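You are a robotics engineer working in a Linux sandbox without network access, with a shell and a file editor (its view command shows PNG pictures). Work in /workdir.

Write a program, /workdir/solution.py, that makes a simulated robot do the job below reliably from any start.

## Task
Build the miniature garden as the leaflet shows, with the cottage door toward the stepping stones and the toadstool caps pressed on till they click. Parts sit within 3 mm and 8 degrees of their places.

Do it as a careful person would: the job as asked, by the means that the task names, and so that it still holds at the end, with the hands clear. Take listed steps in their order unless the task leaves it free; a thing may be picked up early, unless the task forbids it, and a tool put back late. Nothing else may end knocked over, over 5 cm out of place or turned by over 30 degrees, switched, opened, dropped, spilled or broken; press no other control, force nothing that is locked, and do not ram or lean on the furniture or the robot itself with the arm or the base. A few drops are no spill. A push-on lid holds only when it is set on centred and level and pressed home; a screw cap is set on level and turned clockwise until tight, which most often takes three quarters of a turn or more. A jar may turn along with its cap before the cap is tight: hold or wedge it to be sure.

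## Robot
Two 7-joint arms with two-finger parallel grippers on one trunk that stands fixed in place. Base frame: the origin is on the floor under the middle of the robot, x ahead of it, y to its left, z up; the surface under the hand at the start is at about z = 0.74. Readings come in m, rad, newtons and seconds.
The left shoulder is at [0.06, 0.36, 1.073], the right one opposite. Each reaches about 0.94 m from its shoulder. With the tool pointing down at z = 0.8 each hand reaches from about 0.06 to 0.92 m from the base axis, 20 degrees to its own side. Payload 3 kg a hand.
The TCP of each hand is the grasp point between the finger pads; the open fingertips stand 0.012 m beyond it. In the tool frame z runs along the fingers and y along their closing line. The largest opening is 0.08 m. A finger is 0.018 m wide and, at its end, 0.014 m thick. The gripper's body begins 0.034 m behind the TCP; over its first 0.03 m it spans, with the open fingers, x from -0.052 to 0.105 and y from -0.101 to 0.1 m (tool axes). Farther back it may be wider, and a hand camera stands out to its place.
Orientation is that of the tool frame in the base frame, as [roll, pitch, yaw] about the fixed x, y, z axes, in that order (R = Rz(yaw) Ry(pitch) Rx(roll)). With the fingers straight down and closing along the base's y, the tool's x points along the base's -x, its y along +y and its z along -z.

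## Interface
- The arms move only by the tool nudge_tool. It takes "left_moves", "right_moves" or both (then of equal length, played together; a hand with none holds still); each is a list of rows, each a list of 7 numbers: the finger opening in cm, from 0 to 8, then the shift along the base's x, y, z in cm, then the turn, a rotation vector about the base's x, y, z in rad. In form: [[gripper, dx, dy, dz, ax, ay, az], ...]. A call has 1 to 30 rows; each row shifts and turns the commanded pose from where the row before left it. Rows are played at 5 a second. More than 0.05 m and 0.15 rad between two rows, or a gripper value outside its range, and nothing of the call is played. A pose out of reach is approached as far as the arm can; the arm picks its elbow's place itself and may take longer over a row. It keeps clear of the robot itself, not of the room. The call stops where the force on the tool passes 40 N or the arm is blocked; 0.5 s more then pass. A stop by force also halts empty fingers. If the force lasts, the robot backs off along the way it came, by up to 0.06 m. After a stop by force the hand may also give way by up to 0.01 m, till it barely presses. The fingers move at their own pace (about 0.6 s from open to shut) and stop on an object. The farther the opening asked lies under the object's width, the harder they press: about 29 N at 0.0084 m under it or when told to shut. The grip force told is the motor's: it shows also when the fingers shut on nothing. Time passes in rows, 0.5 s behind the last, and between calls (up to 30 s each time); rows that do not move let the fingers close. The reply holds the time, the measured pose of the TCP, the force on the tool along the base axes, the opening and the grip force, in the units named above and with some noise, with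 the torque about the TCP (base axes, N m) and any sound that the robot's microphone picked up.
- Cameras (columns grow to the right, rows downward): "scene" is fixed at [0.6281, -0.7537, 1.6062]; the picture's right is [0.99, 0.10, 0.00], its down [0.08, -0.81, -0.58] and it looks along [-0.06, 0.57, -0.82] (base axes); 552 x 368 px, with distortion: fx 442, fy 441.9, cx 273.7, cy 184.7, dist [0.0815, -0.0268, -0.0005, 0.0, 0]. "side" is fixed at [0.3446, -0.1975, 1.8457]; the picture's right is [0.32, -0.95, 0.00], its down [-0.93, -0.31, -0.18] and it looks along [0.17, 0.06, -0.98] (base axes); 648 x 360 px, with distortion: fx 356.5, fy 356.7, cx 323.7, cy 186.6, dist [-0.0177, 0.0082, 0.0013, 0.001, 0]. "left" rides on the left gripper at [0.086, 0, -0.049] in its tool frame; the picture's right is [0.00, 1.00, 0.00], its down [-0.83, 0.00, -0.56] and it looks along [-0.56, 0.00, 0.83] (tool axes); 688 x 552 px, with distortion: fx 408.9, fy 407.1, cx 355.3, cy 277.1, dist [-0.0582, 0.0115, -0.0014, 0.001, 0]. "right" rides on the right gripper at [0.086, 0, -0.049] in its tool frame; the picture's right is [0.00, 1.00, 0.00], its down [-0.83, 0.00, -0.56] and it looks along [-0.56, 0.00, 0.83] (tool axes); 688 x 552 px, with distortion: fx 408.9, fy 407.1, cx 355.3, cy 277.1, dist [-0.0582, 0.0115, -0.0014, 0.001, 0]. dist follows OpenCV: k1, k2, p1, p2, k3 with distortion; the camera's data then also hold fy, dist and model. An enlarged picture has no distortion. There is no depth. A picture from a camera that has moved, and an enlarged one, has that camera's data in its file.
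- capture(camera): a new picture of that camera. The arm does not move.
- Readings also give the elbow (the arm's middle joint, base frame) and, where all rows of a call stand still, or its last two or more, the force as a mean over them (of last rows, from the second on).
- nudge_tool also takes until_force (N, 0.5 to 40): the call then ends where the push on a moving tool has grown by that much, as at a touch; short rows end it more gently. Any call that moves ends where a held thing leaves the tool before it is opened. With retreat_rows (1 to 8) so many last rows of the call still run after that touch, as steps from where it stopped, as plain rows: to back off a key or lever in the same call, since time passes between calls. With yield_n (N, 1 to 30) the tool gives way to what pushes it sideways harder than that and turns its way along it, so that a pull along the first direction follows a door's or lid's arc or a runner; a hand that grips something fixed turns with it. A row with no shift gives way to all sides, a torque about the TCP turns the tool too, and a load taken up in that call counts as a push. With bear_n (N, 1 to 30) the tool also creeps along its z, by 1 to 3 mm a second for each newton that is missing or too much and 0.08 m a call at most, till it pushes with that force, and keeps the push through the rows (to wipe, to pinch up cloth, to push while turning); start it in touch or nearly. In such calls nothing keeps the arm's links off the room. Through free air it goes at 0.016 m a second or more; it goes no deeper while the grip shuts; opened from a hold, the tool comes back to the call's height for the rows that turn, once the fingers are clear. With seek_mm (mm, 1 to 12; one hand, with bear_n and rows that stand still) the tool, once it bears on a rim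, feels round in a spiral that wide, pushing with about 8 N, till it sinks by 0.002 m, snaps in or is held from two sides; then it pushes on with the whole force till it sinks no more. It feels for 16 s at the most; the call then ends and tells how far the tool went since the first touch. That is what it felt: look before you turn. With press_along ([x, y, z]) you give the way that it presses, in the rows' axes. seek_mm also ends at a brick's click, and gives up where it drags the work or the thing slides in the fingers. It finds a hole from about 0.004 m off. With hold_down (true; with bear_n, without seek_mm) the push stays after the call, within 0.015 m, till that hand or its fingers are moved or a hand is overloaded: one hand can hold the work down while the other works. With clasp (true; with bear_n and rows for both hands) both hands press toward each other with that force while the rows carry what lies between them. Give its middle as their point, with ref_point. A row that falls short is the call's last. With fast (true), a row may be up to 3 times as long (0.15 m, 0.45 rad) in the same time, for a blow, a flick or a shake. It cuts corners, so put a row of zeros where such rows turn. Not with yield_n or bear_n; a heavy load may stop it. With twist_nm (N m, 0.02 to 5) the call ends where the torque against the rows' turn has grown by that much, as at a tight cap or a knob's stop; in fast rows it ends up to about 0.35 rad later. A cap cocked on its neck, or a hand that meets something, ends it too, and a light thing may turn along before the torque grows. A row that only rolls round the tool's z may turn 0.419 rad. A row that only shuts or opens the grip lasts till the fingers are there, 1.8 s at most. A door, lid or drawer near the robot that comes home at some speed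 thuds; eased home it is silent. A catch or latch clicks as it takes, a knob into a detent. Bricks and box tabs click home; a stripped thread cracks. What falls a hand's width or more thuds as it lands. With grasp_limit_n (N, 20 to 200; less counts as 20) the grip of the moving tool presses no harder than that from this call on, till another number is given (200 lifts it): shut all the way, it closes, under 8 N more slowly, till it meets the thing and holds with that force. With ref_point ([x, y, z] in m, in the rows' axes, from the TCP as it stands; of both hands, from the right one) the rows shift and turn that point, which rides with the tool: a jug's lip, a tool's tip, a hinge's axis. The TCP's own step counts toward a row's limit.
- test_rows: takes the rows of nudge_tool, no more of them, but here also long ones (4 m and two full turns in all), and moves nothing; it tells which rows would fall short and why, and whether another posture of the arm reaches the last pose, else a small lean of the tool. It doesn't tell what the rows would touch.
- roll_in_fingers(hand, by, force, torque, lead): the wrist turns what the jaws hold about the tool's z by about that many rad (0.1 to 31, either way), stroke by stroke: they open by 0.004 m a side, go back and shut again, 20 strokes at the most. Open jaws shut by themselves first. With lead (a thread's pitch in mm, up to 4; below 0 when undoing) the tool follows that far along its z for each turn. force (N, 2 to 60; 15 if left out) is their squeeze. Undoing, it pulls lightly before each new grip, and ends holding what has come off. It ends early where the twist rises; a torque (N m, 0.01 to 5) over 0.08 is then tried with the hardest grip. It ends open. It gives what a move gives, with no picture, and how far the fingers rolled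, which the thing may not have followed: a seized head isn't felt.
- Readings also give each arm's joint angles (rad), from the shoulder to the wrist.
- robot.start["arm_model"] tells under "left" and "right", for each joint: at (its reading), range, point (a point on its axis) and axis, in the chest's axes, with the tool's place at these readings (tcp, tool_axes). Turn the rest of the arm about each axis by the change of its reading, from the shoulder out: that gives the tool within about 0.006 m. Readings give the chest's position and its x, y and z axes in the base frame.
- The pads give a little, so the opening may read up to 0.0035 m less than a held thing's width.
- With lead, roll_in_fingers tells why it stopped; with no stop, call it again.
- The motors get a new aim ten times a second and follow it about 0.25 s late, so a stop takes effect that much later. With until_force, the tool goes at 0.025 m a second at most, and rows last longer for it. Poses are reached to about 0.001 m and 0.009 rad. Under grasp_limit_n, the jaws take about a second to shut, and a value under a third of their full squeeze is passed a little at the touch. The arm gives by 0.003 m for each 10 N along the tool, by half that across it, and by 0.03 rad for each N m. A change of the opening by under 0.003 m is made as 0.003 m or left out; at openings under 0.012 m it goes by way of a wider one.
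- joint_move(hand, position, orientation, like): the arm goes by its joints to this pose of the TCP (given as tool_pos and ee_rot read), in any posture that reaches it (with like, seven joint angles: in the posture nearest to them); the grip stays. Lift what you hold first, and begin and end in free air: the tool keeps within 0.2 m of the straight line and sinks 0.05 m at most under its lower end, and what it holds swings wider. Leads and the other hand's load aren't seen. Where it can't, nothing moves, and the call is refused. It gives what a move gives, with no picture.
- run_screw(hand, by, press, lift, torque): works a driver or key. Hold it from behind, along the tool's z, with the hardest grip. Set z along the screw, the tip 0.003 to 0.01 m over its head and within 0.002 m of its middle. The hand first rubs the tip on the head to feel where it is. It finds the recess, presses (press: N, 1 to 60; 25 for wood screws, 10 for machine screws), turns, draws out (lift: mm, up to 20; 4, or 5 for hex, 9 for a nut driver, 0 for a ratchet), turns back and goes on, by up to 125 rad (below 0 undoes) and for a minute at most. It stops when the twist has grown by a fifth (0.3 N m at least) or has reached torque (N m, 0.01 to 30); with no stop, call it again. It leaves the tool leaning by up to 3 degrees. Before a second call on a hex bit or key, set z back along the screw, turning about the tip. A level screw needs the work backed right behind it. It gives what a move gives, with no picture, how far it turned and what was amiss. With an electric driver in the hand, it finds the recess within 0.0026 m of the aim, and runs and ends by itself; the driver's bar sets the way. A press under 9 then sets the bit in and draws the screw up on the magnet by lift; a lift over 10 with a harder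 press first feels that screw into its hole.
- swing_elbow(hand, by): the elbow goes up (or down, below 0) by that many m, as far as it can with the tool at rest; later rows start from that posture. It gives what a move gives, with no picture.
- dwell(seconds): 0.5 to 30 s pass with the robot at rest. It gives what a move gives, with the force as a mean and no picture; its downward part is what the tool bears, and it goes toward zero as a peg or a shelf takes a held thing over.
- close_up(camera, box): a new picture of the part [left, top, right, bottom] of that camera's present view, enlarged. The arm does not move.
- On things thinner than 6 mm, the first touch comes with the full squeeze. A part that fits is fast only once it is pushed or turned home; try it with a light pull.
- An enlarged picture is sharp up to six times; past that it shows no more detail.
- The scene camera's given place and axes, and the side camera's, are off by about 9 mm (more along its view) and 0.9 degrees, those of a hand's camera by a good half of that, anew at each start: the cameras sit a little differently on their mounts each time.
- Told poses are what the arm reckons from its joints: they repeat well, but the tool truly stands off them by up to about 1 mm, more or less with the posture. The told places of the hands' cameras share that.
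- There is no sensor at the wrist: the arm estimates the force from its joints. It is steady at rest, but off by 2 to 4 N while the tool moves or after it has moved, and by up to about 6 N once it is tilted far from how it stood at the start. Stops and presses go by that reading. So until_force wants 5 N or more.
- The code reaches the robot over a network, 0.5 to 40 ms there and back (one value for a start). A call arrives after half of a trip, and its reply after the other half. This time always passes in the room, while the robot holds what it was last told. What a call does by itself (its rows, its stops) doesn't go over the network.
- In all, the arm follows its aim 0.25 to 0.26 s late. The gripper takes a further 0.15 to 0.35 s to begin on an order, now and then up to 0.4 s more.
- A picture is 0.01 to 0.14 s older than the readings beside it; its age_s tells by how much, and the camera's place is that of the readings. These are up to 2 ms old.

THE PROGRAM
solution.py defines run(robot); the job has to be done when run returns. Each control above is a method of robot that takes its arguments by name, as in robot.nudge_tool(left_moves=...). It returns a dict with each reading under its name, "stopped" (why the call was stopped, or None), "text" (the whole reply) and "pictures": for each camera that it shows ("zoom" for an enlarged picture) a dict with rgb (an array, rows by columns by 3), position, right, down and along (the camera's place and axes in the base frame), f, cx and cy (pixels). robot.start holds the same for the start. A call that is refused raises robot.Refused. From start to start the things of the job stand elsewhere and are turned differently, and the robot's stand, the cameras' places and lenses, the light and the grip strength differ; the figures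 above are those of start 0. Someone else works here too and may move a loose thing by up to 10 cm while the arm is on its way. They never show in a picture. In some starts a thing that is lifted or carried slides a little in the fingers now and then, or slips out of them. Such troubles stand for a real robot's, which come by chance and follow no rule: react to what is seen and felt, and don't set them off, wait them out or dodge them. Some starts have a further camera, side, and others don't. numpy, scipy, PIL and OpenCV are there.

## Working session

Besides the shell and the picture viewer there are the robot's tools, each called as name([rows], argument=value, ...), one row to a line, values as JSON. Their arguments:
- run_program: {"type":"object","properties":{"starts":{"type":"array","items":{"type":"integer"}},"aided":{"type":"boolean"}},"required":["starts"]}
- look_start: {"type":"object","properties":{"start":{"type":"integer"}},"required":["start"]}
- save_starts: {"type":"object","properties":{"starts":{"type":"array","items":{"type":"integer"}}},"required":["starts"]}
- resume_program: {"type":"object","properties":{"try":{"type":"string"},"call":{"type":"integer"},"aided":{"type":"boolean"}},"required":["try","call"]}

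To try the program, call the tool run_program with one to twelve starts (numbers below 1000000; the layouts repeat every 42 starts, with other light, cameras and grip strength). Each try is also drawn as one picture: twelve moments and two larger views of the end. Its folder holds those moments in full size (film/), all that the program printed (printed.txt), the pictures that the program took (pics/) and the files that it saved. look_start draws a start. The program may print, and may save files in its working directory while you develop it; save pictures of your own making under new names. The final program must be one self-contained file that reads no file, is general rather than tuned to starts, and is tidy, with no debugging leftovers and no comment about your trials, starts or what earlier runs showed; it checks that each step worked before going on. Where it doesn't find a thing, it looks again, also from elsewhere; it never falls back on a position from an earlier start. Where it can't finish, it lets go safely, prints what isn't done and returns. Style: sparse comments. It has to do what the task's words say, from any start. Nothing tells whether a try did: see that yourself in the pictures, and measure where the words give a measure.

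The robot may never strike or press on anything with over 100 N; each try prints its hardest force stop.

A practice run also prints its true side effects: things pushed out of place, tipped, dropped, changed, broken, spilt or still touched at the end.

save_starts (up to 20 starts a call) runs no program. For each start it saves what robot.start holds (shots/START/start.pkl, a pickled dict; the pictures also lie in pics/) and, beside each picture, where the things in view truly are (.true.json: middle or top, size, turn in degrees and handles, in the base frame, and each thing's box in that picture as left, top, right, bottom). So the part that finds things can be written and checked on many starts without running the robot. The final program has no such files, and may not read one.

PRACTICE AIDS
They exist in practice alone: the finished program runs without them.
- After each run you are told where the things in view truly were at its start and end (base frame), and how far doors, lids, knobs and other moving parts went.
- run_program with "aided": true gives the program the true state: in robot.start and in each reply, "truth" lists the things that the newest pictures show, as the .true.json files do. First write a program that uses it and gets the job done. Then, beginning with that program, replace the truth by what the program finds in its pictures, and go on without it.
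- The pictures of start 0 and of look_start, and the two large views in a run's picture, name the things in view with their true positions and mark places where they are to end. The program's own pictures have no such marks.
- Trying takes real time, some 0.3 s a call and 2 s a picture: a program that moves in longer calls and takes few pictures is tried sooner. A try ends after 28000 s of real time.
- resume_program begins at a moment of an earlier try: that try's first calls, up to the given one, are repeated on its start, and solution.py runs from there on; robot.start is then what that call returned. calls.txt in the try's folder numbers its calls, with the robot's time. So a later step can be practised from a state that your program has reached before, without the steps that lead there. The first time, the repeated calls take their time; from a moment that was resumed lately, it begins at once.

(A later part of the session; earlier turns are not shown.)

```bash
cd /workdir; cat src/c_view.py src/d_arm.py
```

```text
# ---------------------------------------------------------------- pictures

class View:
    """A picture without distortion, with the pose of its camera."""

    def __init__(self, picture, mount=np.eye(4), offset=0):
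        self.rgb, self.f = np.ascontiguousarray(picture["rgb"]), float(picture["f"])
        self.centre = np.array([picture["cx"], picture["cy"]], float)
        self.size = np.array(self.rgb.shape[1::-1])
        self.valid = np.ones(self.rgb.shape[:2], bool)
        if picture.get("dist") is not None:
            lens = [np.array([[self.f, 0, self.centre[0]], [0, fy, self.centre[1]], [0, 0, 1]])
                    for fy in (picture.get("fy", self.f), self.f)]
            u, v = cv2.initUndistortRectifyMap(lens[0], np.array(picture["dist"], float), None, lens[1],
                                               tuple(map(int, self.size)), cv2.CV_32FC1)
            self.rgb = cv2.remap(self.rgb, u, v, cv2.INTER_CUBIC, borderMode=cv2.BORDER_REPLICATE)
            self.valid = (u > 0) & (v > 0) & (u < self.size[0] - 1) & (v < self.size[1] - 1)
        axes = np.array([picture["right"], picture["down"], picture["along"]], float).T
        self.told = pose(np.array(picture["position"]) * 1000 + offset, Rotation.from_matrix(axes).as_matrix())
        self.T = self.told @ mount
        self.blockers = []

    @property
    def eye(self):
        return self.T[:3, 3]

    def project(self, points):
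        p = carry(inv(self.T), points)
        return p[..., :2] / np.maximum(p[..., 2:], 1.0) * self.f + self.centre

    def rays(self, pixels):
        p = (np.asarray(pixels, float) - self.centre) / self.f
        return unit(np.concatenate([p, np.ones_like(p[..., :1])], -1) @ self.T[:3, :3].T)

    def on_level(self, pixels, z):
        d = self.rays(pixels)
        return self.eye + d * (z - self.eye[2]) / np.minimum(d[..., 2:], -1e-3)

    def inside(self, pixels, margin=2):
        return ((pixels > margin) & (pixels < self.size - 1 - margin)).all(-1)

    def sample(self, image, pixels, border=cv2.BORDER_REPLICATE):
        q = pixels.astype(np.float32)
        return cv2.remap(image, q[..., 0], q[..., 1], cv2.INTER_LINEAR, borderMode=border)

    def pixels(self):
        return np.stack(np.meshgrid(*map(np.arange, self.size)), -1)

    def covered(self, things, grow):
        """A mask of the pixels that show the things, grown by so many pixels."""
        rays = self.rays(self.pixels()[1::3, 1::3])
        mask = np.zeros(rays.shape[:2], np.uint8)
        for shape, T in things:
            depth = shape.cast(carry(inv(T), self.eye), rays.reshape(-1, 3) @ T[:3, :3])[0]
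            mask |= np.isfinite(depth).reshape(mask.shape)
        mask = cv2.resize(mask, tuple(map(int, self.size)), interpolation=cv2.INTER_NEAREST)
        return cv2.dilate(mask, np.ones((2 * grow + 1,) * 2)) > 0

    def unhidden(self, points, others=()):
        rays, far = unit(points - self.eye), norm(points - self.eye, axis=1)
        seen = np.ones(len(points), bool)
        for shape, T in [*self.blockers, *others]:
            seen &= shape.cast(carry(inv(T), self.eye), rays @ T[:3, :3])[0] > far - 0.5
        return seen


def along_edges(a, b, spacing):
    """Evenly spread points on the segments a-b: their segments and fractions."""
    length = norm(b - a, axis=1)
    total = np.cumsum(length)
    at = np.arange(spacing / 2, total[-1], spacing)
    k = np.searchsorted(total, at)
    return k, 1 - (total[k] - at) / length[k]


def outline(shape, eye, spacing):
    """Points and tangents of the edges of a shape that show from the eye."""
    front = shape.sides[..., :3] @ eye + shape.sides[..., 3] > 0
    sharp = (shape.sides[:, 0, :3] * shape.sides[:, 1, :3]).sum(1) < 0.75
    ends = shape.ends[(front[:, 0] != front[:, 1]) | (front.all(1) & sharp)]
    k, part = along_edges(shape.points[ends[:, 0]], shape.points[ends[:, 1]], spacing)
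    a, b = shape.points[ends[k, 0]], shape.points[ends[k, 1]]
    points, tangents = a + (b - a) * part[:, None], unit(b - a)
    across = np.cross(unit(points - eye), tangents)
    far = norm(points - eye, axis=1)
    (d0, s0, n0), (d1, s1, n1) = [shape.cast(eye, unit(points + e * unit(across) - eye)) for e in (0.1, -0.1)]
    d0, d1 = np.minimum(d0 - far, 1e3), np.minimum(d1 - far, 1e3)
    differ = (shape.materials[s0] != shape.materials[s1]) | ((n0 * n1).sum(1) < 0.75) | (abs(d0 - d1) > 5)
    keep = differ & (abs(np.minimum(d0, d1)) < 5) & (norm(across, axis=1) > 0.3)
    return points[keep], tangents[keep], None


def lawn_edges(filled=()):
    """The edges of the lawn, running with the grass on their left, as a function like outline."""
    def rectangle(x, y, a, b):
        return np.array([(-a, -b, 0), (-a, b, 0), (a, b, 0), (a, -b, 0)]) / 2 + (x, y, LAWN)

    loops = [rectangle(0, 0, 260, 170)[::-1]]
    loops += [ring(8.5, LAWN)[::-1] + (*hole, 0) for hole in HOLES if hole not in filled]
    loops += [rectangle(*slot) for slot in SLOTS if slot[:2] not in filled]
    a, b = np.vstack(loops), np.vstack([np.roll(loop, -1, 0) for loop in loops])
    k, part = along_edges(a, b, 2.0)
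    points, tangents = a[k] + (b - a)[k] * part[:, None], unit(b - a)[k]
    return lambda eye: (points, tangents, np.array([-0.2, -1, 0]))


class Edges:
    """How strongly a picture changes across the edges of a model, at a range of offsets from them."""
    STEPS = 20

    def __init__(self, view, T, edges, reach, others=()):
        local, tangents, colour = edges(carry(inv(T), view.eye))
        points, tangents = carry(T, local), tangents @ T[:3, :3].T
        pixels = view.project(points)
        way = unit(view.project(points + 0.1 * tangents) - pixels)
        self.scale = view.f / np.median(carry(inv(view.T), points)[:, 2])
        self.step = max(reach * self.scale / self.STEPS, 0.35)
        self.offsets = np.arange(-self.STEPS, self.STEPS + 1) * self.step
        keep = view.inside(pixels, 3) & view.unhidden(points, others)
        self.view, self.local, self.pixels, way = view, local[keep], pixels[keep], way[keep]
        self.normals = np.c_[-way[:, 1], way[:, 0]]
        self.strength, self.grain = np.zeros((len(way), len(self.offsets))), 1.0
        if not keep.any():
            return
        image = cv2.GaussianBlur(view.rgb.astype(np.float32), (0, 0), max(0.6, 0.7 * self.step))
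        grid = self.pixels[:, None] + self.offsets[:, None] * self.normals[:, None]
        slide = max(1.0, 0.3 * self.scale) * way[:, None]
        profile = sum(view.sample(image, grid + s * slide) for s in (-1, 0, 1)) / 3
        change = np.gradient(profile, axis=1) * max(1.0, 1.0 / self.step)
        change *= 120 / (40 + profile.mean((1, 2), keepdims=True))
        self.strength = norm(change, axis=2) if colour is None else np.maximum(change @ colour, 0)
        self.grain = max(np.percentile(norm(change, axis=2), 30), 1.0)

    def trust(self, strength):
        return 1 - 1 / (1 + (strength / (3 * self.grain)) ** 2)

    def matches(self, reach):
        """For each point the offset of the best edge within reach, and its weight."""
        s, reach = self.strength, max(reach * self.scale, 1.5)
        peak = np.zeros_like(s)
        peak[:, 1:-1] = s[:, 1:-1] * ((s[:, 1:-1] >= s[:, :-2]) & (s[:, 1:-1] > s[:, 2:]))
        k = (np.sqrt(peak) * np.exp(-(self.offsets / reach) ** 2) * (abs(self.offsets) <= reach)).argmax(1)
        rows, k = np.arange(len(s)), np.clip(k, 1, s.shape[1] - 2)
        a, b, c = s[rows, k - 1], s[rows, k], s[rows, k + 1]
        offset = self.offsets[k] + self.step * np.clip(0.5 * (a - c) / np.minimum(a - 2 * b + c, -1e-6), -0.5, 0.5)
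        weight = self.trust(peak[rows, k]) * (abs(offset) <= reach)
        return offset, weight

    def jacobian(self, T, about):
        """Pixels across each edge per unit of twist of the model."""
        points = carry(T, self.local)
        p = carry(inv(self.view.T), points)
        g = np.c_[self.normals, -(self.normals * p[:, :2]).sum(1) / p[:, 2]] * self.view.f / p[:, 2:]
        g = g @ self.view.T[:3, :3].T
        return np.c_[g, np.cross(points - about, g)]


def robust_step(J, miss, weight, soft, stiffness, strain):
    """The least-squares step that pays little heed to outliers, held back by springs that are already strained."""
    step = np.zeros(J.shape[1])
    for _ in range(5):
        w = weight / soft ** 2 / (1 + ((miss - J @ step) / soft) ** 2) / 8
        step = np.linalg.solve(J.T @ (J * w[:, None]) + np.diag(stiffness), J.T @ (w * miss) - stiffness * strain)
    return step


def fit(views, edges, T, about, radius, spread, axes=np.eye(3), others=()):
    """Refines a pose on the edges in the views; returns it with the share of the edges that were found.

    spread: how far off it may be, along and about the given axes through the point about.
    """
    basis = np.kron(np.eye(2), axes) * spread
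    size = np.multiply(spread, [1, 1, 1, radius, radius, radius])

    def scan(u, span):
        now, grid = twisted(T, basis @ u, about), np.zeros((11 ** 3, 6))
        grid[:, np.argsort(-size)[:3]] = list(itertools.product(np.linspace(-span, span, 11), repeat=3))
        score, count = np.zeros(len(grid)), 1
        for view in views:
            found = Edges(view, now, edges, 1.4 * span * size.max(), others)
            some = np.arange(0, len(found.local), len(found.local) // 250 + 1)
            at = np.rint(grid @ (found.jacobian(now, about)[some] @ basis).T / found.step).astype(int) + Edges.STEPS
            wide = maximum_filter1d(found.trust(found.strength[some]), 3)
            wide[:, [0, -1]] = 0
            score, count = score + wide[np.arange(len(some)), np.clip(at, 0, 2 * Edges.STEPS)].sum(1), count + len(some)
        return u + grid[np.argsort(0.005 * ((grid + u) ** 2).sum(1) - score / count)]

    def polish(u):
        for reach in (1.2, 0.8, 0.5):
            now = twisted(T, basis @ u, about)
            found = [Edges(view, now, edges, reach * 1.2, others) for view in views]
            miss, weight = np.hstack([f.matches(reach) for f in found])
            scale = np.concatenate([np.full(len(f.local), f.scale) for f in found])
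            J = np.vstack([f.jacobian(now, about) for f in found]) @ basis
            step = robust_step(J, miss, weight, np.maximum(0.4, scale * reach / 4), np.ones(6), u)
            u = u + step
        near = abs(miss - J @ step) < np.maximum(0.9, 0.3 * scale)
        return (weight * near).sum() / (len(miss) + 5) - 0.004 * u @ u, (np.sqrt(weight) * near).sum() / (len(miss) + 5), u

    guesses, ranked = [np.zeros(6)], scan(np.zeros(6), 2.5)
    for _ in range(2):
        guesses.append(scan(ranked[0], 0.8)[0] if size.max() > 1.5 else ranked[0])
        ranked = ranked[norm(ranked - ranked[0], axis=1) > 1.6]
    _, share, u = max(map(polish, guesses), key=lambda result: result[0])
    return twisted(T, basis @ u, about), share


def calibrate(views, seen, base, mount, firmness):
    """Finds how a hand's camera sits on its mount, together with the base's pose, from views of the empty base.

    seen: where the base appears to be in each view; firmness: how well the height of the table is known.
    """
    edges, moved = lawn_edges(), np.zeros(10)
    stiffness = 1 / np.array([50, 50, firmness, 1, 5, 5, 5, 0.012, 0.012, 0.012]) ** 2
    found = [Edges(view, T, edges, 2.4, [(SHRUBS, T)]) for view, T in zip(views, seen)]
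    for reach, soft in ((2, 10), (2, 3), (2, 1.5), (2, 1), (1.2, 0.6), (0.8, 0.4), (0.8, 0.4)):
        if soft <= 1:
            found = [Edges(view, base, edges, 1.2 * reach, [(SHRUBS, base)]) for view in views]
        rows = []
        for view, f in zip(views, found):
            miss, weight = f.matches(reach)
            miss += ((f.pixels - view.project(carry(base, f.local))) * f.normals).sum(1)
            camera = -f.jacobian(base, view.eye) @ np.kron(np.eye(2), view.T[:3, :3])
            rows.append(np.c_[f.jacobian(base, base[:3, 3])[:, [0, 1, 2, 5]], camera, miss, weight])
        rows = np.vstack(rows)
        step = robust_step(rows[:, :10], rows[:, 10], rows[:, 11], soft, stiffness, moved)
        moved += step
        base = twisted(base, np.r_[step[:3], 0, 0, step[3]], base[:3, 3])
        mount = mount @ pose(step[4:7], turn(step[7:]))
        for view in views:
            view.T = view.told @ mount
    return base, mount, np.average(abs(rows[:, 10] - rows[:, :10] @ step) < 0.8, weights=rows[:, 11] + 0.1)


# ---------------------------------------------------------------- arms

DOWN = np.diag([-1.0, 1.0, -1.0])
LENS = pose((86.3, 0, -48.5), np.array([[0, 1, 0], [-0.8273, 0, -0.5618], [-0.5618, 0, 0.8273]]).T)
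LENS[:3, :3] = Rotation.from_matrix(LENS[:3, :3]).as_matrix()
PAD_AHEAD = 3.6
# Boxes in the tool frame (x, y, z ranges); a finger's y counts outward from its pad's face.
FINGER = np.array([[pm(9), (0, 14), (-5, 12)], [pm(10), (8, 21), (-14, -5)], [pm(10.5), (13, 26.5), (-34, -14)]])
BODY = np.array([[pm(21), pm(103), (-60, -34)], [pm(27), pm(105), (-128, -60)], [(-53, -20), pm(18), (-81, -43)],
                 [(78, 112), pm(14), (-81, -46)], [(20, 85), pm(7), (-98, -66)],
                 [pm(46), pm(33), (-260, -90)], [pm(33), pm(46), (-260, -90)], [pm(30), pm(92), (-158, -110)]])


def hand_rot(yaw, pitch=0.0, roll=0.0):
    """Fingers down, turned by yaw; pitch swings them about their closing line, toward the camera's side if above 0."""
    return turn(UP * yaw) @ turn((roll, 0, 0)) @ turn((0, pitch, 0)) @ DOWN


def corners(boxes):
    return np.array([p for b in boxes for p in itertools.product(*b)], float)


def box_distance(points, boxes):
    best = np.full(points[0].shape, np.inf, np.float32)
    for b in np.asarray(boxes, np.float32):
        squared = sum(np.maximum(abs(p - (lo + hi) / 2) - (hi - lo) / 2, 0) ** 2 for p, (lo, hi) in zip(points, b))
        np.minimum(best, squared, out=best)
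    return np.sqrt(best)


def fingers_shape(opening, swell=0.0):
    half, solids = opening / 2, []
    for s in (-1, 1):
        solids += [box(pm(9 + swell), (s * (half - swell), s * (half + 14.5 + swell)), (-5.5 - swell, 12.3 + swell), "black"),
                   prism([(s * (half + y), z) for y, z in ((7 - swell, -4), (15 + swell, -4), (19 - swell, -23),
                                                           (27 + swell, -23))], pm(10.5 + swell), 0, "white"),
                   box(pm(10.5 + swell), (s * (half + 13 - swell), s * (half + 27 + swell)), (-36, -22), "white")]
    return Shape(solids)


class Chain:
    """The kinematics of one arm, for many poses at once."""

    def __init__(self, model, chest):
        self.rest, self.limits = np.array(model["at"]), np.array(model["range"])
        self.points = carry(chest, np.array(model["point"]) * 1000)
        self.axes = unit(np.array(model["axis"])) @ chest[:3, :3].T
        axes = Rotation.from_matrix(np.array(model["tool_axes"]).T).as_matrix()
        self.tool = chest @ pose(np.array(model["tcp"]) * 1000, axes)
        self.shoulder, self.sense = self.points[0], np.sign(self.axes[0, 2])

    def forward(self, q):
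        R, t = np.tile(np.eye(3), (len(q), 1, 1)), np.zeros((len(q), 3))
        points, axes = [], []
        for point, axis, angle in zip(self.points, self.axes, (q - self.rest).T):
            points.append(R @ point + t)
            axes.append(R @ axis)
            R = R @ turn(np.outer(angle, axis))
            t = points[-1] - R @ point
        return R @ self.tool[:3, :3], R @ self.tool[:3, 3] + t, np.stack(points, 1), np.stack(axes, 1)

    def split(self, tools):
        """Bearing from the shoulder, lean of the tool, and its turn as the last joint would have to make it."""
        wrist = tools[:, :3, 3] - 210 * tools[:, :3, 2] - self.shoulder
        bearing = np.arctan2(wrist[:, 1], wrist[:, 0])
        z = tools[:, :3, 2]
        lean = unit(np.cross(-UP, z)) * np.arccos(np.clip(-z[:, 2:], -1, 1))
        x = np.einsum("nji,nj->ni", turn(lean), tools[:, :3, 0])
        middle = bearing - self.sense * self.limits[6].mean()
        return bearing, lean, middle + wrap(np.arctan2(-x[:, 1], -x[:, 0]) - middle)

    def solve(self, tools):
        """Joint angles with the elbow up, and how far they stay from the arm's limits (below 0: out of reach)."""
        bearing, _, yaw = self.split(tools)
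        q = np.tile([0, 0.4, 0, 1.8, 0, 0.9, 0], (len(tools), 1))
        q[:, 0], q[:, 6] = self.sense * bearing, self.sense * (bearing - yaw)
        ease = np.array([1, 1, 0.15, 1, 1, 1, 1])
        for _ in range(25):
            R, p, points, axes = self.forward(q)
            miss = np.c_[(tools[:, :3, 3] - p) / 300, Rotation.from_matrix(tools[:, :3, :3] @ R.transpose(0, 2, 1)).as_rotvec()]
            J = np.concatenate([np.cross(axes, p[:, None] - points) / 300, axes], 2) * ease[:, None]
            step = ease * (J @ np.linalg.solve(J.transpose(0, 2, 1) @ J + 1e-3 * np.eye(6), miss[..., None]))[..., 0]
            q += step / np.maximum(1, abs(step).max(1, keepdims=True) / 0.4)
            q[:, 3] = np.maximum(q[:, 3], 0.5)
        slack = np.minimum(q - self.limits[:, 0], self.limits[:, 1] - q).min(1) - 0.08
        slack = np.minimum(slack, q[:, 3] - 0.58)
        return q, np.where(norm(miss, axis=1) < 0.004, slack, -1)

    def balls(self, q):
        """Centres of the balls, 55 mm in radius, that cover the wrist and the forearm."""
        _, _, points, axes = self.forward(q)
        wrist, elbow, side = points[:, 5], points[:, 3], axes[:, 5]
        along = [wrist + (elbow - wrist) * k for k in (0, 0.2, 0.4)]
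        return np.stack([*(p + s * side for p in along for s in (-65, 0, 65)), elbow, (wrist + elbow) / 2], 1)

    def between(self, a, b, spacing, angle):
        """Poses from a (left out) to b, turning the way round that the last joint allows."""
        _, lean, yaw = self.split(np.array([a, b]))
        swing = abs(yaw[1] - yaw[0]) + norm(lean[1] - lean[0])
        n = int(max(norm(b[:3, 3] - a[:3, 3]) / spacing, swing / angle)) + 1
        return [pose(a[:3, 3] + k * (b[:3, 3] - a[:3, 3]),
                     turn(lean[0] + k * (lean[1] - lean[0])) @ hand_rot(yaw[0] + k * (yaw[1] - yaw[0])))
                for k in np.arange(1, n + 1) / n]


class Mishap(Exception):
    """Something is not as planned; the step is begun again. where: a place that needs a fresh look."""

    def __init__(self, what, where=None):
        super().__init__(what)
        self.where = where


class Arm:
    """One arm with its hand and camera.

    aim is the commanded pose, tool the measured one, haven the last pose in free air; held is the pose of the part
    in the tool's frame; offset takes what the arm tells into the frame that both arms share.
    """

    def __init__(self, robot, side):
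        start = robot.start
        chest = pose(np.array(start["chest position"]) * 1000, np.array(start["chest axes"]).T)
        self.robot, self.side, self.sign = robot, side, 1 if side == "left" else -1
        self.chain = Chain(start["arm_model"][side], chest)
        self.rest = pose((600, 560 * self.sign, 1100), hand_rot(0))
        self.mount, self.offset, self.bias, self.grip = np.eye(4), np.zeros(3), np.zeros(3), 80.0
        self.part, self.grasp, self.held, self.heard = None, None, None, ""
        self.read(start)
        self.aim, self.haven = self.tool, None

    def read(self, reply):
        rot = Rotation.from_euler("xyz", reply[self.side + "_ee_rot"]).as_matrix()
        self.tool = pose(np.array(reply[self.side + "_tool_pos"]) * 1000 + self.bias, rot)
        self.opening = reply[self.side + "_opening"] * 1000
        self.force = np.array(reply[self.side + "_ft_force"])
        self.joints = np.array(reply[self.side + "_joint angles"])
        self.elbow = np.array(reply[self.side + "_elbow"]) * 1000
        self.heard += str(reply.get("heard", ""))

    def bearing(self, place):
        return np.arctan2(*(place - self.chain.shoulder)[1::-1])

    def rebias(self, by):
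        self.bias, self.tool, self.aim = self.bias + by, shifted(self.tool, by), shifted(self.aim, by)

    def play(self, poses, grip=None, **options):
        """Moves through the poses, one row each; returns why it was stopped, or None."""
        self.grip = self.grip if grip is None else grip
        for first in range(0, len(poses), 30):
            way = [self.aim, *poses[first:first + 30]]
            rows = [[self.grip / 10, *(b[:3, 3] - a[:3, 3]) / 10, *turn_of(b @ inv(a))] for a, b in zip(way, way[1:])]
            reply = self.robot.nudge_tool(**{self.side + "_moves": np.array(rows).tolist()}, **options)
            self.read(reply)
            self.aim = way[-1]
            if reply["stopped"] or norm(self.aim[:3, 3] - self.tool[:3, 3]) > 14:
                note("stopped", reply["stopped"], self.force, self.opening)
                self.aim = self.tool
                return reply["stopped"] or "fell short"
        return None

    def settle(self):
        """Takes part of what is left between aim and tool in free air as drift of the aim."""
        gap = np.r_[self.tool[:3, 3] - self.aim[:3, 3], turn_of(self.tool @ inv(self.aim))]
        self.aim = twisted(self.aim, gap * (0.3 if norm(gap[:3]) < 2 else 1), self.aim[:3, 3])

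    def raise_elbow(self):
        """Brings the arm back toward the posture for which its way is planned."""
        q, _ = self.chain.solve(self.tool[None])
        if norm(self.chain.forward(q)[2][0, 3] - self.elbow) > 70:
            note("swing", self.joints, q[0])
            self.read(self.robot.swing_elbow(hand=self.side, by=0.2))
            self.aim = self.tool
            self.play([self.aim] * 2)

    def line(self, *goals, step=12, grip=None, **options):
        poses, last = [], self.aim
        for goal in goals:
            poses += [last] * bool(poses) + self.chain.between(last, goal, step, 0.06)
            last = goal
        return self.play(poses + [last] * (not options), grip, **options)

    def glide(self, *goals, **options):
        stopped = self.line(*goals, **options)
        if stopped:
            raise Mishap(f"the {self.side} arm was stopped: {stopped}", self.tool[:3, 3])
        self.settle()

    def set_grip(self, grip):
        return self.play([self.aim] * 5, grip)

    def load(self):
        if self.part is None:
            return None
        points = carry(self.held, self.part.kind.cloud)
        return np.c_[points.min(0), points.max(0)]

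    def look(self, points=None):
        """A picture from the hand's camera, enlarged round the points if there are any."""
        if points is None:
            picture = self.robot.capture(camera=self.side)["pictures"][self.side]
        else:
            lens = View(self.robot.start["pictures"][self.side])
            lens.T = self.tool @ LENS @ self.mount
            pixels = np.clip(lens.project(points), 0, lens.size)
            half = lens.size / 2 * np.clip((np.ptp(pixels, axis=0) / lens.size).max() * 1.1, 0.17, 1)
            middle = np.clip((pixels.min(0) + pixels.max(0)) / 2, half, lens.size - half)
            frame = np.r_[middle - half, middle + half].astype(int).tolist()
            picture = self.robot.close_up(camera=self.side, box=frame)["pictures"]["zoom"]
        view = View(picture, self.mount, self.offset)
        view.tool = view.told @ inv(LENS)
        view.blockers = [(fingers_shape(max(self.opening, 0), 1.0 if self.mount[:3, 3].any() else 5.0), view.tool)]
        if self.part is not None:
            view.blockers.append((self.part.kind.shape, view.tool @ self.held))
        if norm(view.tool[:3, 3] - self.tool[:3, 3]) < 2:
            self.rebias(view.tool[:3, 3] - self.tool[:3, 3])
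        return view

    def find_load(self):
        """Sees how the part sits between the fingers; returns whether it was found there."""
        kind = self.part.kind
        for slack, swings in ((1, [0]), (3, [0, -0.3, 0.3, -0.6, 0.6])):
            view = self.look(carry(self.tool @ self.held, corners([kind.bounds(4 * slack)])))
            del view.blockers[1:]
            pads, spread = carry(view.tool, (0, 0, PAD_AHEAD)), np.array([1.5, 0.5, 1.0, 0.01, 0.04, 0.015]) * slack
            guesses = [twisted(view.tool @ self.held, np.r_[0, 0, 0, view.tool[:3, 1] * swing], pads) for swing in swings]
            T, share = max((fit([view], kind.edges, T, pads, kind.shape.radius, spread, view.tool[:3, :3]) for T in guesses),
                           key=lambda result: result[1])
            held = inv(view.tool) @ T
            note("held", held[:3, 3] - self.held[:3, 3], deg(turn_of(held @ inv(self.held))), "tilt", deg(tilt_of(T)), share, views=[view], part=(kind, T))
            if share > (0.7 if slack == 1 else 0.55):
                self.held = held
                return True
        return False
```

```bash
cd /workdir; cat src/e_plan.py src/f_find.py
```

```text
# ---------------------------------------------------------------- clearance and grasps

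class Room:
    """What the hand must keep off: a cloud of points, a level floor, the garden's base and the wall."""

    def __init__(self, floor, wall, base, clouds):
        self.floor, self.wall, self.base = floor, wall, base
        self.cloud = np.vstack([*clouds, carry(base, BASE_CLOUD)]).astype(np.float32)
        self.tree = cKDTree(self.cloud)

    def height(self, points):
        slab = (abs(carry(inv(self.base), points) - SLAB.middle) - SLAB.high + SLAB.middle).max(-1)
        return np.minimum(np.minimum(points[..., 2] - self.floor, slab), self.wall - points[..., 0])

    def clearance(self, tools, opening, load=None):
        """For each tool pose the room round the hand, and the gap under the fingertips."""
        opening = np.broadcast_to(opening, len(tools))
        room, gap = np.full(len(tools), 60.0), np.zeros(len(tools))
        boxes = BODY if load is None else np.vstack([BODY, [load]])
        tips = corners(FINGER[:1]) - corners([[pm(1), (0, 0), (0, 1)]])
        for i, (T, half) in enumerate(zip(tools, opening / 2)):
            out = tips + (0, half, 0)
            gap[i] = self.height(carry(T, np.vstack([out, out * (1, -1, 1)]))).min()
            room[i] = min(room[i], self.height(carry(T, corners(boxes))).min())
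            near = self.tree.query_ball_point(carry(T, (15, 0, -100)), 185)
            if near:
                x, y, z = carry(inv(T), self.cloud[near]).T.astype(np.float32)
                room[i] = min(room[i], box_distance((x, y, z), boxes).min(),
                              box_distance((x, abs(y) - np.float32(half), z), FINGER).min())
        return room, gap

    def judge(self, chain, tools, opening, load=None):
        """Room round hand and arm, gap under the fingertips and slack of the joints, for each tool pose."""
        tools = np.array(tools)
        q, slack = chain.solve(tools)
        room, gap, ok = np.full(len(tools), -1.0), np.full(len(tools), -1.0), slack > 0
        if ok.any():
            room[ok], gap[ok] = self.clearance(tools[ok], np.broadcast_to(opening, len(tools))[ok], load)
            balls = chain.balls(q[ok])
            free = np.minimum(self.tree.query(balls, distance_upper_bound=120)[0], self.height(balls)).min(1) - 55
            room[ok] = np.minimum(room[ok], free)
        return room, gap, slack

    def route(self, arm, goal, opening):
        """Poses that lead the arm to the goal through free air, or None."""
        start, chain, load = arm.aim, arm.chain, arm.load()
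        ends, gaps, slacks = self.judge(chain, [start, goal], opening, load)
        ends, hub = np.minimum(ends, gaps), np.array([480, 200 * arm.sign, 0])

        def raised(T, z):
            return shifted(T, UP * max(0, z - T[2, 3]))

        for z, through_hub in [(0, False), (0.1, False), *itertools.product((870, 930, 1000, 1070), (False, True))]:
            z = max(start[2, 3], goal[2, 3]) if z == 0.1 else z
            stops = [start, raised(start, z), raised(goal, z), goal]
            if through_hub:
                stops[2:2] = [pose(hub + UP * z, T[:3, :3]) for T in (start, goal)]
            legs = [chain.between(a, b, 15, 0.065) for a, b in zip(stops, stops[1:]) if norm(a - b) > 1e-6] or [[goal]]
            poses = np.array(sum(legs, []))
            away = norm(poses[:, None, :3, 3] - [start[:3, 3], goal[:3, 3]], axis=2)
            room, gap, slack = self.judge(chain, poses, opening, load)
            need = np.minimum((ends - 1.5 + 0.15 * away).min(1), 18)
            if ((np.minimum(room, gap) > need) & (slack > min(0, slacks[0] - 0.01)) | (away[:, 0] < 50) & (slacks[0] <= 0)).all():
                return [T for leg in legs for T in leg[::-2][::-1] + leg[-1:]][:-1]
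        return None


class Grasp:
    """The tool's pose in a part's frame; grasps of one family differ only by a symmetry of the part."""

    def __init__(self, tool, width, cost, family, opening=None):
        self.tool, self.width, self.cost, self.family = tool, width, cost, family
        self.opening = min(max(width + 10, 16), 80) if opening is None else opening
        self.release = max(width + 6, 14)


def grasps_of(kind):
    found = []
    for directions, width, heights, shifts, penalty in kind.grips:
        for direction, pitch, shift in itertools.product(directions, range(-60, 31, 10), shifts):
            R = hand_rot(rad(direction - 90), rad(pitch))
            sunk = 8.4 * np.cos(rad(pitch)) + 8 * abs(np.sin(rad(pitch)))
            height = next((h for h in heights if h - sunk >= heights[0] - 8.5), heights[-1])
            pads = turn(UP * rad(direction - 90)) @ (shift, 0, height)
            tool = pose(pads - PAD_AHEAD * R[:, 2], R)
            if box_distance(carry(inv(tool), kind.cloud).T, BODY).min() > 4:
                cost = penalty + (pitch / 25) ** 2 + abs(pitch) / 30 + abs(shift) / 20
                family = (width, pitch, shift, direction % round(deg(kind.period)) if kind.keyed else 0)
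                found.append(Grasp(tool, width, cost, family))
    return found


GRASPS = {kind: grasps_of(kind) for kind in KINDS}


def standoff(tool, rise):
    """Where the hand stops to look, short of a pose that it will come down on."""
    return shifted(tool, UP * rise - 30 * tool[:3, 2])


def prices(room, chain, tools, openings, rise):
    """What it costs to come down on each tool pose, counting tight places; infinite where it cannot be done."""
    tools, cost = np.array(tools), np.zeros(len(tools))
    openings = np.broadcast_to(openings, len(tools))
    for k, at in enumerate((tools, [shifted(t, UP * rise / 2) for t in tools], [standoff(t, rise) for t in tools])):
        ok = np.nonzero(np.isfinite(cost))[0]
        if len(ok):
            free, gap, slack = room.judge(chain, np.array(at)[ok], openings[ok])
            tight = np.maximum(0, 10 - free) / (4 if k else 2) + np.maximum(0, 0.25 - slack) * 2
            cost[ok] += np.where((free > 2) & (gap > 1), tight, np.inf)
    return cost


# ---------------------------------------------------------------- finding things

# Log colours as red over green, blue over green and brightness; for each material its mean and spread against the mat.
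HUES = np.array([[1, 0, 0.4], [-1, -1, 0.4], [0, 1, 0.2]], np.float32)
COLOURS = {"bark": ((0.3, -0.2, -0.65), (0.15, 0.2, 0.8)), "black": ((-0.2, 0.22, -1.0), (0.25, 0.25, 0.7)),
           "blue": ((-0.6, 0.45, -0.6), (0.6, 0.35, 0.9)), "cream": ((-0.15, 0.05, 0.35), (0.12, 0.22, 0.8)),
           "darkfir": ((-0.9, -0.36, -0.65), (0.3, 0.22, 0.6)), "door": ((-0.8, 0.9, -0.6), (0.45, 0.35, 0.8)),
           "fir": ((-0.92, -0.57, -0.45), (0.27, 0.24, 0.7)), "grass": ((-0.4, -0.55, -0.55), (0.17, 0.35, 0.8)),
           "grey": ((-0.13, 0.11, -0.35), (0.1, 0.14, 0.6)), "plank": ((0.19, -0.38, 0.05), (0.14, 0.2, 0.6)),
           "rail": ((0.24, -0.27, -0.2), (0.17, 0.25, 0.7)), "red": ((1.1, 0.19, -0.15), (0.65, 0.2, 0.8)),
           "stone": ((-0.17, 0.18, 0.3), (0.09, 0.13, 0.6)), "tile": ((0.64, -0.3, -0.15), (0.28, 0.2, 0.6)),
           "lawn": ((-0.4, -0.82, -0.2), (0.17, 0.45, 1.2)),
           "white": ((-0.19, 0.15, 0.4), (0.12, 0.2, 0.6)), "yellow": ((-0.03, -0.8, 0.1), (0.22, 0.55, 0.7))}


class Ground:
    """A map of the table, in square cells."""
    CELL = 3.0
    XY = np.stack(np.meshgrid(np.arange(180, 1200, CELL), np.arange(-800, 880, CELL), indexing="ij"), -1)

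    @classmethod
    def level(cls, z):
        return np.dstack([cls.XY, np.full(cls.XY.shape[:2], z)])

    @classmethod
    def holds(cls, mask, points):
        i, j = np.moveaxis(np.clip((points[..., :2] - cls.XY[0, 0]) / cls.CELL, 0, np.subtract(mask.shape, 1)).astype(int), -1, 0)
        return mask[i, j]

    @staticmethod
    def shifts(reach, step):
        side = np.arange(-reach, reach + 0.1, step)
        return np.array(list(itertools.product(side, side, [0])))

    @classmethod
    def mean(cls, views, images, known, z, doubt):
        """The mean of what the views show at this height; cells that few of them see tend to zero."""
        sums = sum(view.sample(np.dstack([image * mask, mask]).astype(np.float32), view.project(cls.level(z)),
                               cv2.BORDER_CONSTANT) for view, image, mask in zip(views, images, known))
        return sums[..., 0] / (sums[..., 1] + doubt)

    @classmethod
    def locate(cls, chart, pattern, reach, yaws, z):
        """The pose at which a pattern, given as a function of x and y, best fits the chart, and how well."""
        side = np.arange(-round(reach / cls.CELL), round(reach / cls.CELL) + 1) * cls.CELL
        square, best = np.stack(np.meshgrid(side, side, indexing="ij"), -1), (-np.inf, None)
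        for yaw in yaws:
            kernel = pattern(*np.moveaxis(square @ turn(UP * yaw)[:2, :2], -1, 0)).astype(np.float32)
            score = cv2.filter2D(chart, -1, kernel / abs(kernel).sum(), borderType=cv2.BORDER_CONSTANT)
            if score.max() > best[0]:
                best = score.max(), pose((*cls.XY.reshape(-1, 2)[score.argmax()], z), yaw=yaw)
        return best[::-1]


def lawn_pattern(x, y):
    gaps = [(abs(x - u) < a / 2) & (abs(y - v) < b / 2) for u, v, a, b in SLOTS]
    gaps += [np.hypot(x - u, y - v) < 8 for u, v in HOLES + STONES]
    out = np.maximum(abs(x) - 130, abs(y) - 85)
    return np.where(np.any(gaps, 0), -3, np.where(out < 0, 1, -1.5 * (out < 22)))


def find_base(view, table, near=None):
    """The base's rough pose in one view, or None."""
    green = np.where(np.log(cv2.GaussianBlur(view.rgb.astype(np.float32), (0, 0), 1.5) + 8) @ (-0.5, 1.35, -0.85) > 0.45, 1, -1)
    chart = Ground.mean([view], [green], [view.valid & ~view.covered(view.blockers, 5)], table + LAWN, 0.01)
    yaws = np.arange(0, 360, 5) if near is None else deg(yaw_of(near)) + np.arange(-4, 5, 2)
    T, score = Ground.locate(chart, lawn_pattern, 185, rad(yaws), table)
    note("lawn", T[:3, 3], deg(yaw_of(T)), score)
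    return T if score > (0.6 if near is None else 0.3) else None


class Survey:
    """A view from high above, with each pixel's colour taken relative to the table mat round it."""

    def __init__(self, view, table):
        self.view, size = view, tuple(map(int, view.size))
        self.known = view.valid & ~view.covered(view.blockers, 6)
        colour = np.log(cv2.GaussianBlur(view.rgb.astype(np.float32), (0, 0), 0.7) + 8) @ HUES
        x, y, _ = np.moveaxis(view.on_level(view.pixels(), table), -1, 0)
        mat = self.known & (x > 280) & (x < 800) & (y > -600) & (y < 450) & (colour[..., 0] > 0.05)
        ground = np.median(colour[mat if mat.sum() > 3000 else self.known], axis=0)
        for width, sigma in (((0.09, 0.12, 1.2), 10), ((0.05, 0.07, 0.35), 6), ((0.04, 0.06, 0.2), 4)):
            weight = (self.known & (norm((colour - ground) / width, axis=2) < 1)).astype(np.float32)
            sums = cv2.resize(np.dstack([colour * weight[..., None], weight]), None, None, 0.25, 0.25, cv2.INTER_AREA)
            sums = cv2.GaussianBlur(sums, (0, 0), sigma) + 0.01 * cv2.GaussianBlur(sums, (0, 0), 30) + 1e-5 * sums.mean((0, 1))
            ground = cv2.resize(sums[..., :3] / (sums[..., 3:] + 1e-12), size).astype(np.float32)
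        self.colour = colour - ground
        self.odd = np.clip(norm(self.colour / (0.065, 0.1, 0.9), axis=2) * 1.5 - 1, 0, 1).astype(np.float32)


def match(colour, mean, spread):
    return np.exp(-0.5 * (((colour - mean) / spread) ** 2).sum(-1))


def find_leaflets(surveys, table):
    """The poses of the garden's leaflet and of one to its left, by their white feet."""
    def pattern(length):
        def weights(x, y):
            along, ends = (y > 0) & (y < length), (abs(y) < 18) | (abs(y - 420) < 18) & (length == 420)
            return (abs(x) < 18) * along * np.sign(x) + (abs(x - 30) < 30) * ends * (2 * along - 1)
        return weights

    white = [s.odd * match(s.colour, (-0.2, 0.15, 0.7), (0.15, 0.25, 0.8)) > 0.4 for s in surveys]
    chart = Ground.mean([s.view for s in surveys], white, [s.known for s in surveys], table + 3, 0.3)
    x, y = np.moveaxis(Ground.XY, -1, 0)
    window, found = (x < 980) & (y < 400), []
    for length in (420, 150):
        T, score = Ground.locate(np.float32(chart * window), pattern(length), length + 25, rad(np.arange(-12, 13)), table)
        note("leaflet", T[:3, 3], deg(yaw_of(T)), score)
        if score < 0.2:
            break
        found.append(T @ pose((0, 210, 0)))
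        window = (abs(x - T[0, 3] - 10) < 100) & (y > T[1, 3] + 520)
    return found


def find_mat(surveys, table):
    """The cells within the outline of the mat."""
    chart = Ground.mean([s.view for s in surveys], [1 - s.odd for s in surveys], [s.known for s in surveys], table, 0.1)
    solid = cv2.morphologyEx((chart > 0.6).astype(np.uint8), cv2.MORPH_OPEN, np.ones((9, 9)))
    _, labels, stats, _ = cv2.connectedComponentsWithStats(solid)
    hull = cv2.convexHull(cv2.findNonZero((labels == 1 + stats[1:, cv2.CC_STAT_AREA].argmax()).astype(np.uint8)))
    return cv2.fillConvexPoly(np.zeros_like(solid), hull, 1) > 0


def find_clutter(surveys, table, allowed):
    """Points that fill whatever else stands on the table."""
    views, odd, known = zip(*((s.view, s.odd, s.known) for s in surveys))
    heights = table + np.arange(4, 125, 8)
    solid = np.array([(Ground.mean(views, odd, known, z, 0.3) > 0.73) & allowed for z in heights])
    labels = label(binary_opening(solid, np.ones((1, 3, 3))))[0]
    solid = np.isin(labels, np.setdiff1d(labels[0], [0]))
    k, i, j = np.nonzero(solid & ~binary_erosion(solid))
    return np.c_[Ground.XY[i, j], heights[k] + 4][(i + j) % 2 == 0]


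def likeness(surveys, kind, T, shifts=np.zeros((1, 3))):
    """How well the views agree in outline and colour with a part at T, for each of its shifts: from 0 to 1."""
    shape, centre = kind.shape, carry(T, kind.shape.middle)
    means, spreads = np.array([COLOURS[m] for m in shape.materials], np.float32).transpose(1, 0, 2)
    agree, total = 0, 0.2
    for survey in surveys:
        view = survey.view
        outer = view.project(carry(T, shape.points))
        step = np.sqrt(np.ptp(outer, axis=0).prod() / 350)
        rim = 2 + 3 * step
        grid = np.stack(np.meshgrid(*map(np.arange, outer.min(0) - rim, outer.max(0) + rim, (step, step))), -1)
        solid = shape.cast(carry(inv(T), view.eye), view.rays(grid).reshape(-1, 3) @ T[:3, :3])[1]
        away = cv2.distanceTransform((solid < 0).reshape(grid.shape[:2]).astype(np.uint8), cv2.DIST_L2, 3).ravel() * step
        used = (solid >= 0) | (away < rim + step / 2) & (away > 2 + step / 2)
        at = grid.reshape(-1, 2)[used] + (view.project(centre + shifts) - view.project(centre))[:, None]
        u, v = np.moveaxis(np.clip(np.rint(at), 0, view.size - 1).astype(int), -1, 0)
        known, odd, solid = survey.known[v, u] & view.inside(at), survey.odd[v, u], solid[used]
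        inner = solid >= 0
        same = match(survey.colour[v[:, inner], u[:, inner]], means[solid[inner]], spreads[solid[inner]])
        agree = agree + ((known * odd)[:, inner] * (0.1 + 0.9 * np.minimum(1.5 * same, 1))).sum(1) / inner.sum()
        total = total + (known * np.where(inner, 1, odd)).sum(1) / inner.sum()
    return agree / total


def best_views(surveys, point, count):
    def badness(survey):
        pixel = survey.view.project(point)
        if not survey.view.inside(pixel, 5) or not survey.known[int(pixel[1]), int(pixel[0])]:
            return np.inf
        return norm(point - survey.view.eye) * (1 + norm(pixel / survey.view.size - 0.5))

    return [s for s in sorted(surveys, key=badness)[:count] if np.isfinite(badness(s))]


def spots(surveys, kind, z, allowed):
    """Places where the colours of a kind gather at this height, the likeliest first."""
    blur = 0.3 * kind.span / Ground.CELL
    images = [s.odd * np.max([match(s.colour, *np.float32(COLOURS[m])) for m in set(kind.shape.materials)], 0) for s in surveys]
    chart = Ground.mean([s.view for s in surveys], images, [s.known for s in surveys], z, 0.5)
    chart = (cv2.GaussianBlur(chart, (0, 0), blur) - 0.7 * cv2.GaussianBlur(chart, (0, 0), 3 * blur)) * allowed
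    for _ in range(24):
        if chart.max() < 0.04:
            break
        xy = Ground.XY.reshape(-1, 2)[chart.argmax()]
        chart[norm(Ground.XY - xy, axis=2) < kind.span + 6] = 0
        yield xy


def examine(surveys, kind, rests, place):
    """The best pose of a kind near a place on a level floor, with a score from 0 to 2."""
    def search(seen, poses, reach, step):
        shifts = Ground.shifts(reach, step)
        scores = np.array([likeness(seen, kind, T, shifts) for T in poses])
        k, j = np.unravel_index(scores.argmax(), scores.shape)
        return scores.max(), shifted(poses[k], shifts[j])

    near = best_views(surveys, place + UP * 15, 4)
    if not near:
        return 0, None
    poses = [pose(place, yaw=yaw) @ T for T in rests
             for yaw in np.arange(0, 2 * np.pi if tilt_of(T) % np.pi > 0.1 else max(kind.period, 0.1), rad(15))]
    score, T = search(near[:3], poses, 3 * round(kind.span / 9 + 1), 3)
    if score < 0.4:
        return score, T
    poses = [twisted(T, np.r_[0, 0, 0, UP * rad(yaw)], carry(T, kind.shape.middle)) for yaw in (0, -5, 5)]
    score, T = search(near, poses, 3, 1)
    T, share = fit([s.view for s in near], kind.edges, T, carry(T, kind.shape.middle), kind.shape.radius, kind.play(T, 1))
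    return score + share, T


def door_shows(survey, T, others):
    """Whether the cottage at T has its door where it should be, or None if that part of its wall cannot be seen."""
    view, points = survey.view, carry(T, list(itertools.product((-14, -10, -6), [-20.7], (17, 23, 29))))
    pixels = view.project(points)
    seen = view.inside(pixels) & view.unhidden(points, others) & (unit(points - view.eye) @ T[:3, 1] > 0.2)
    if seen.sum() < 5:
        return None
    u, v = pixels[seen].astype(int).T
    note("door colour", np.median(survey.colour[v, u], axis=0))
    return np.median(survey.colour[v, u] @ (-1, 1, 0)) > 0.8
```

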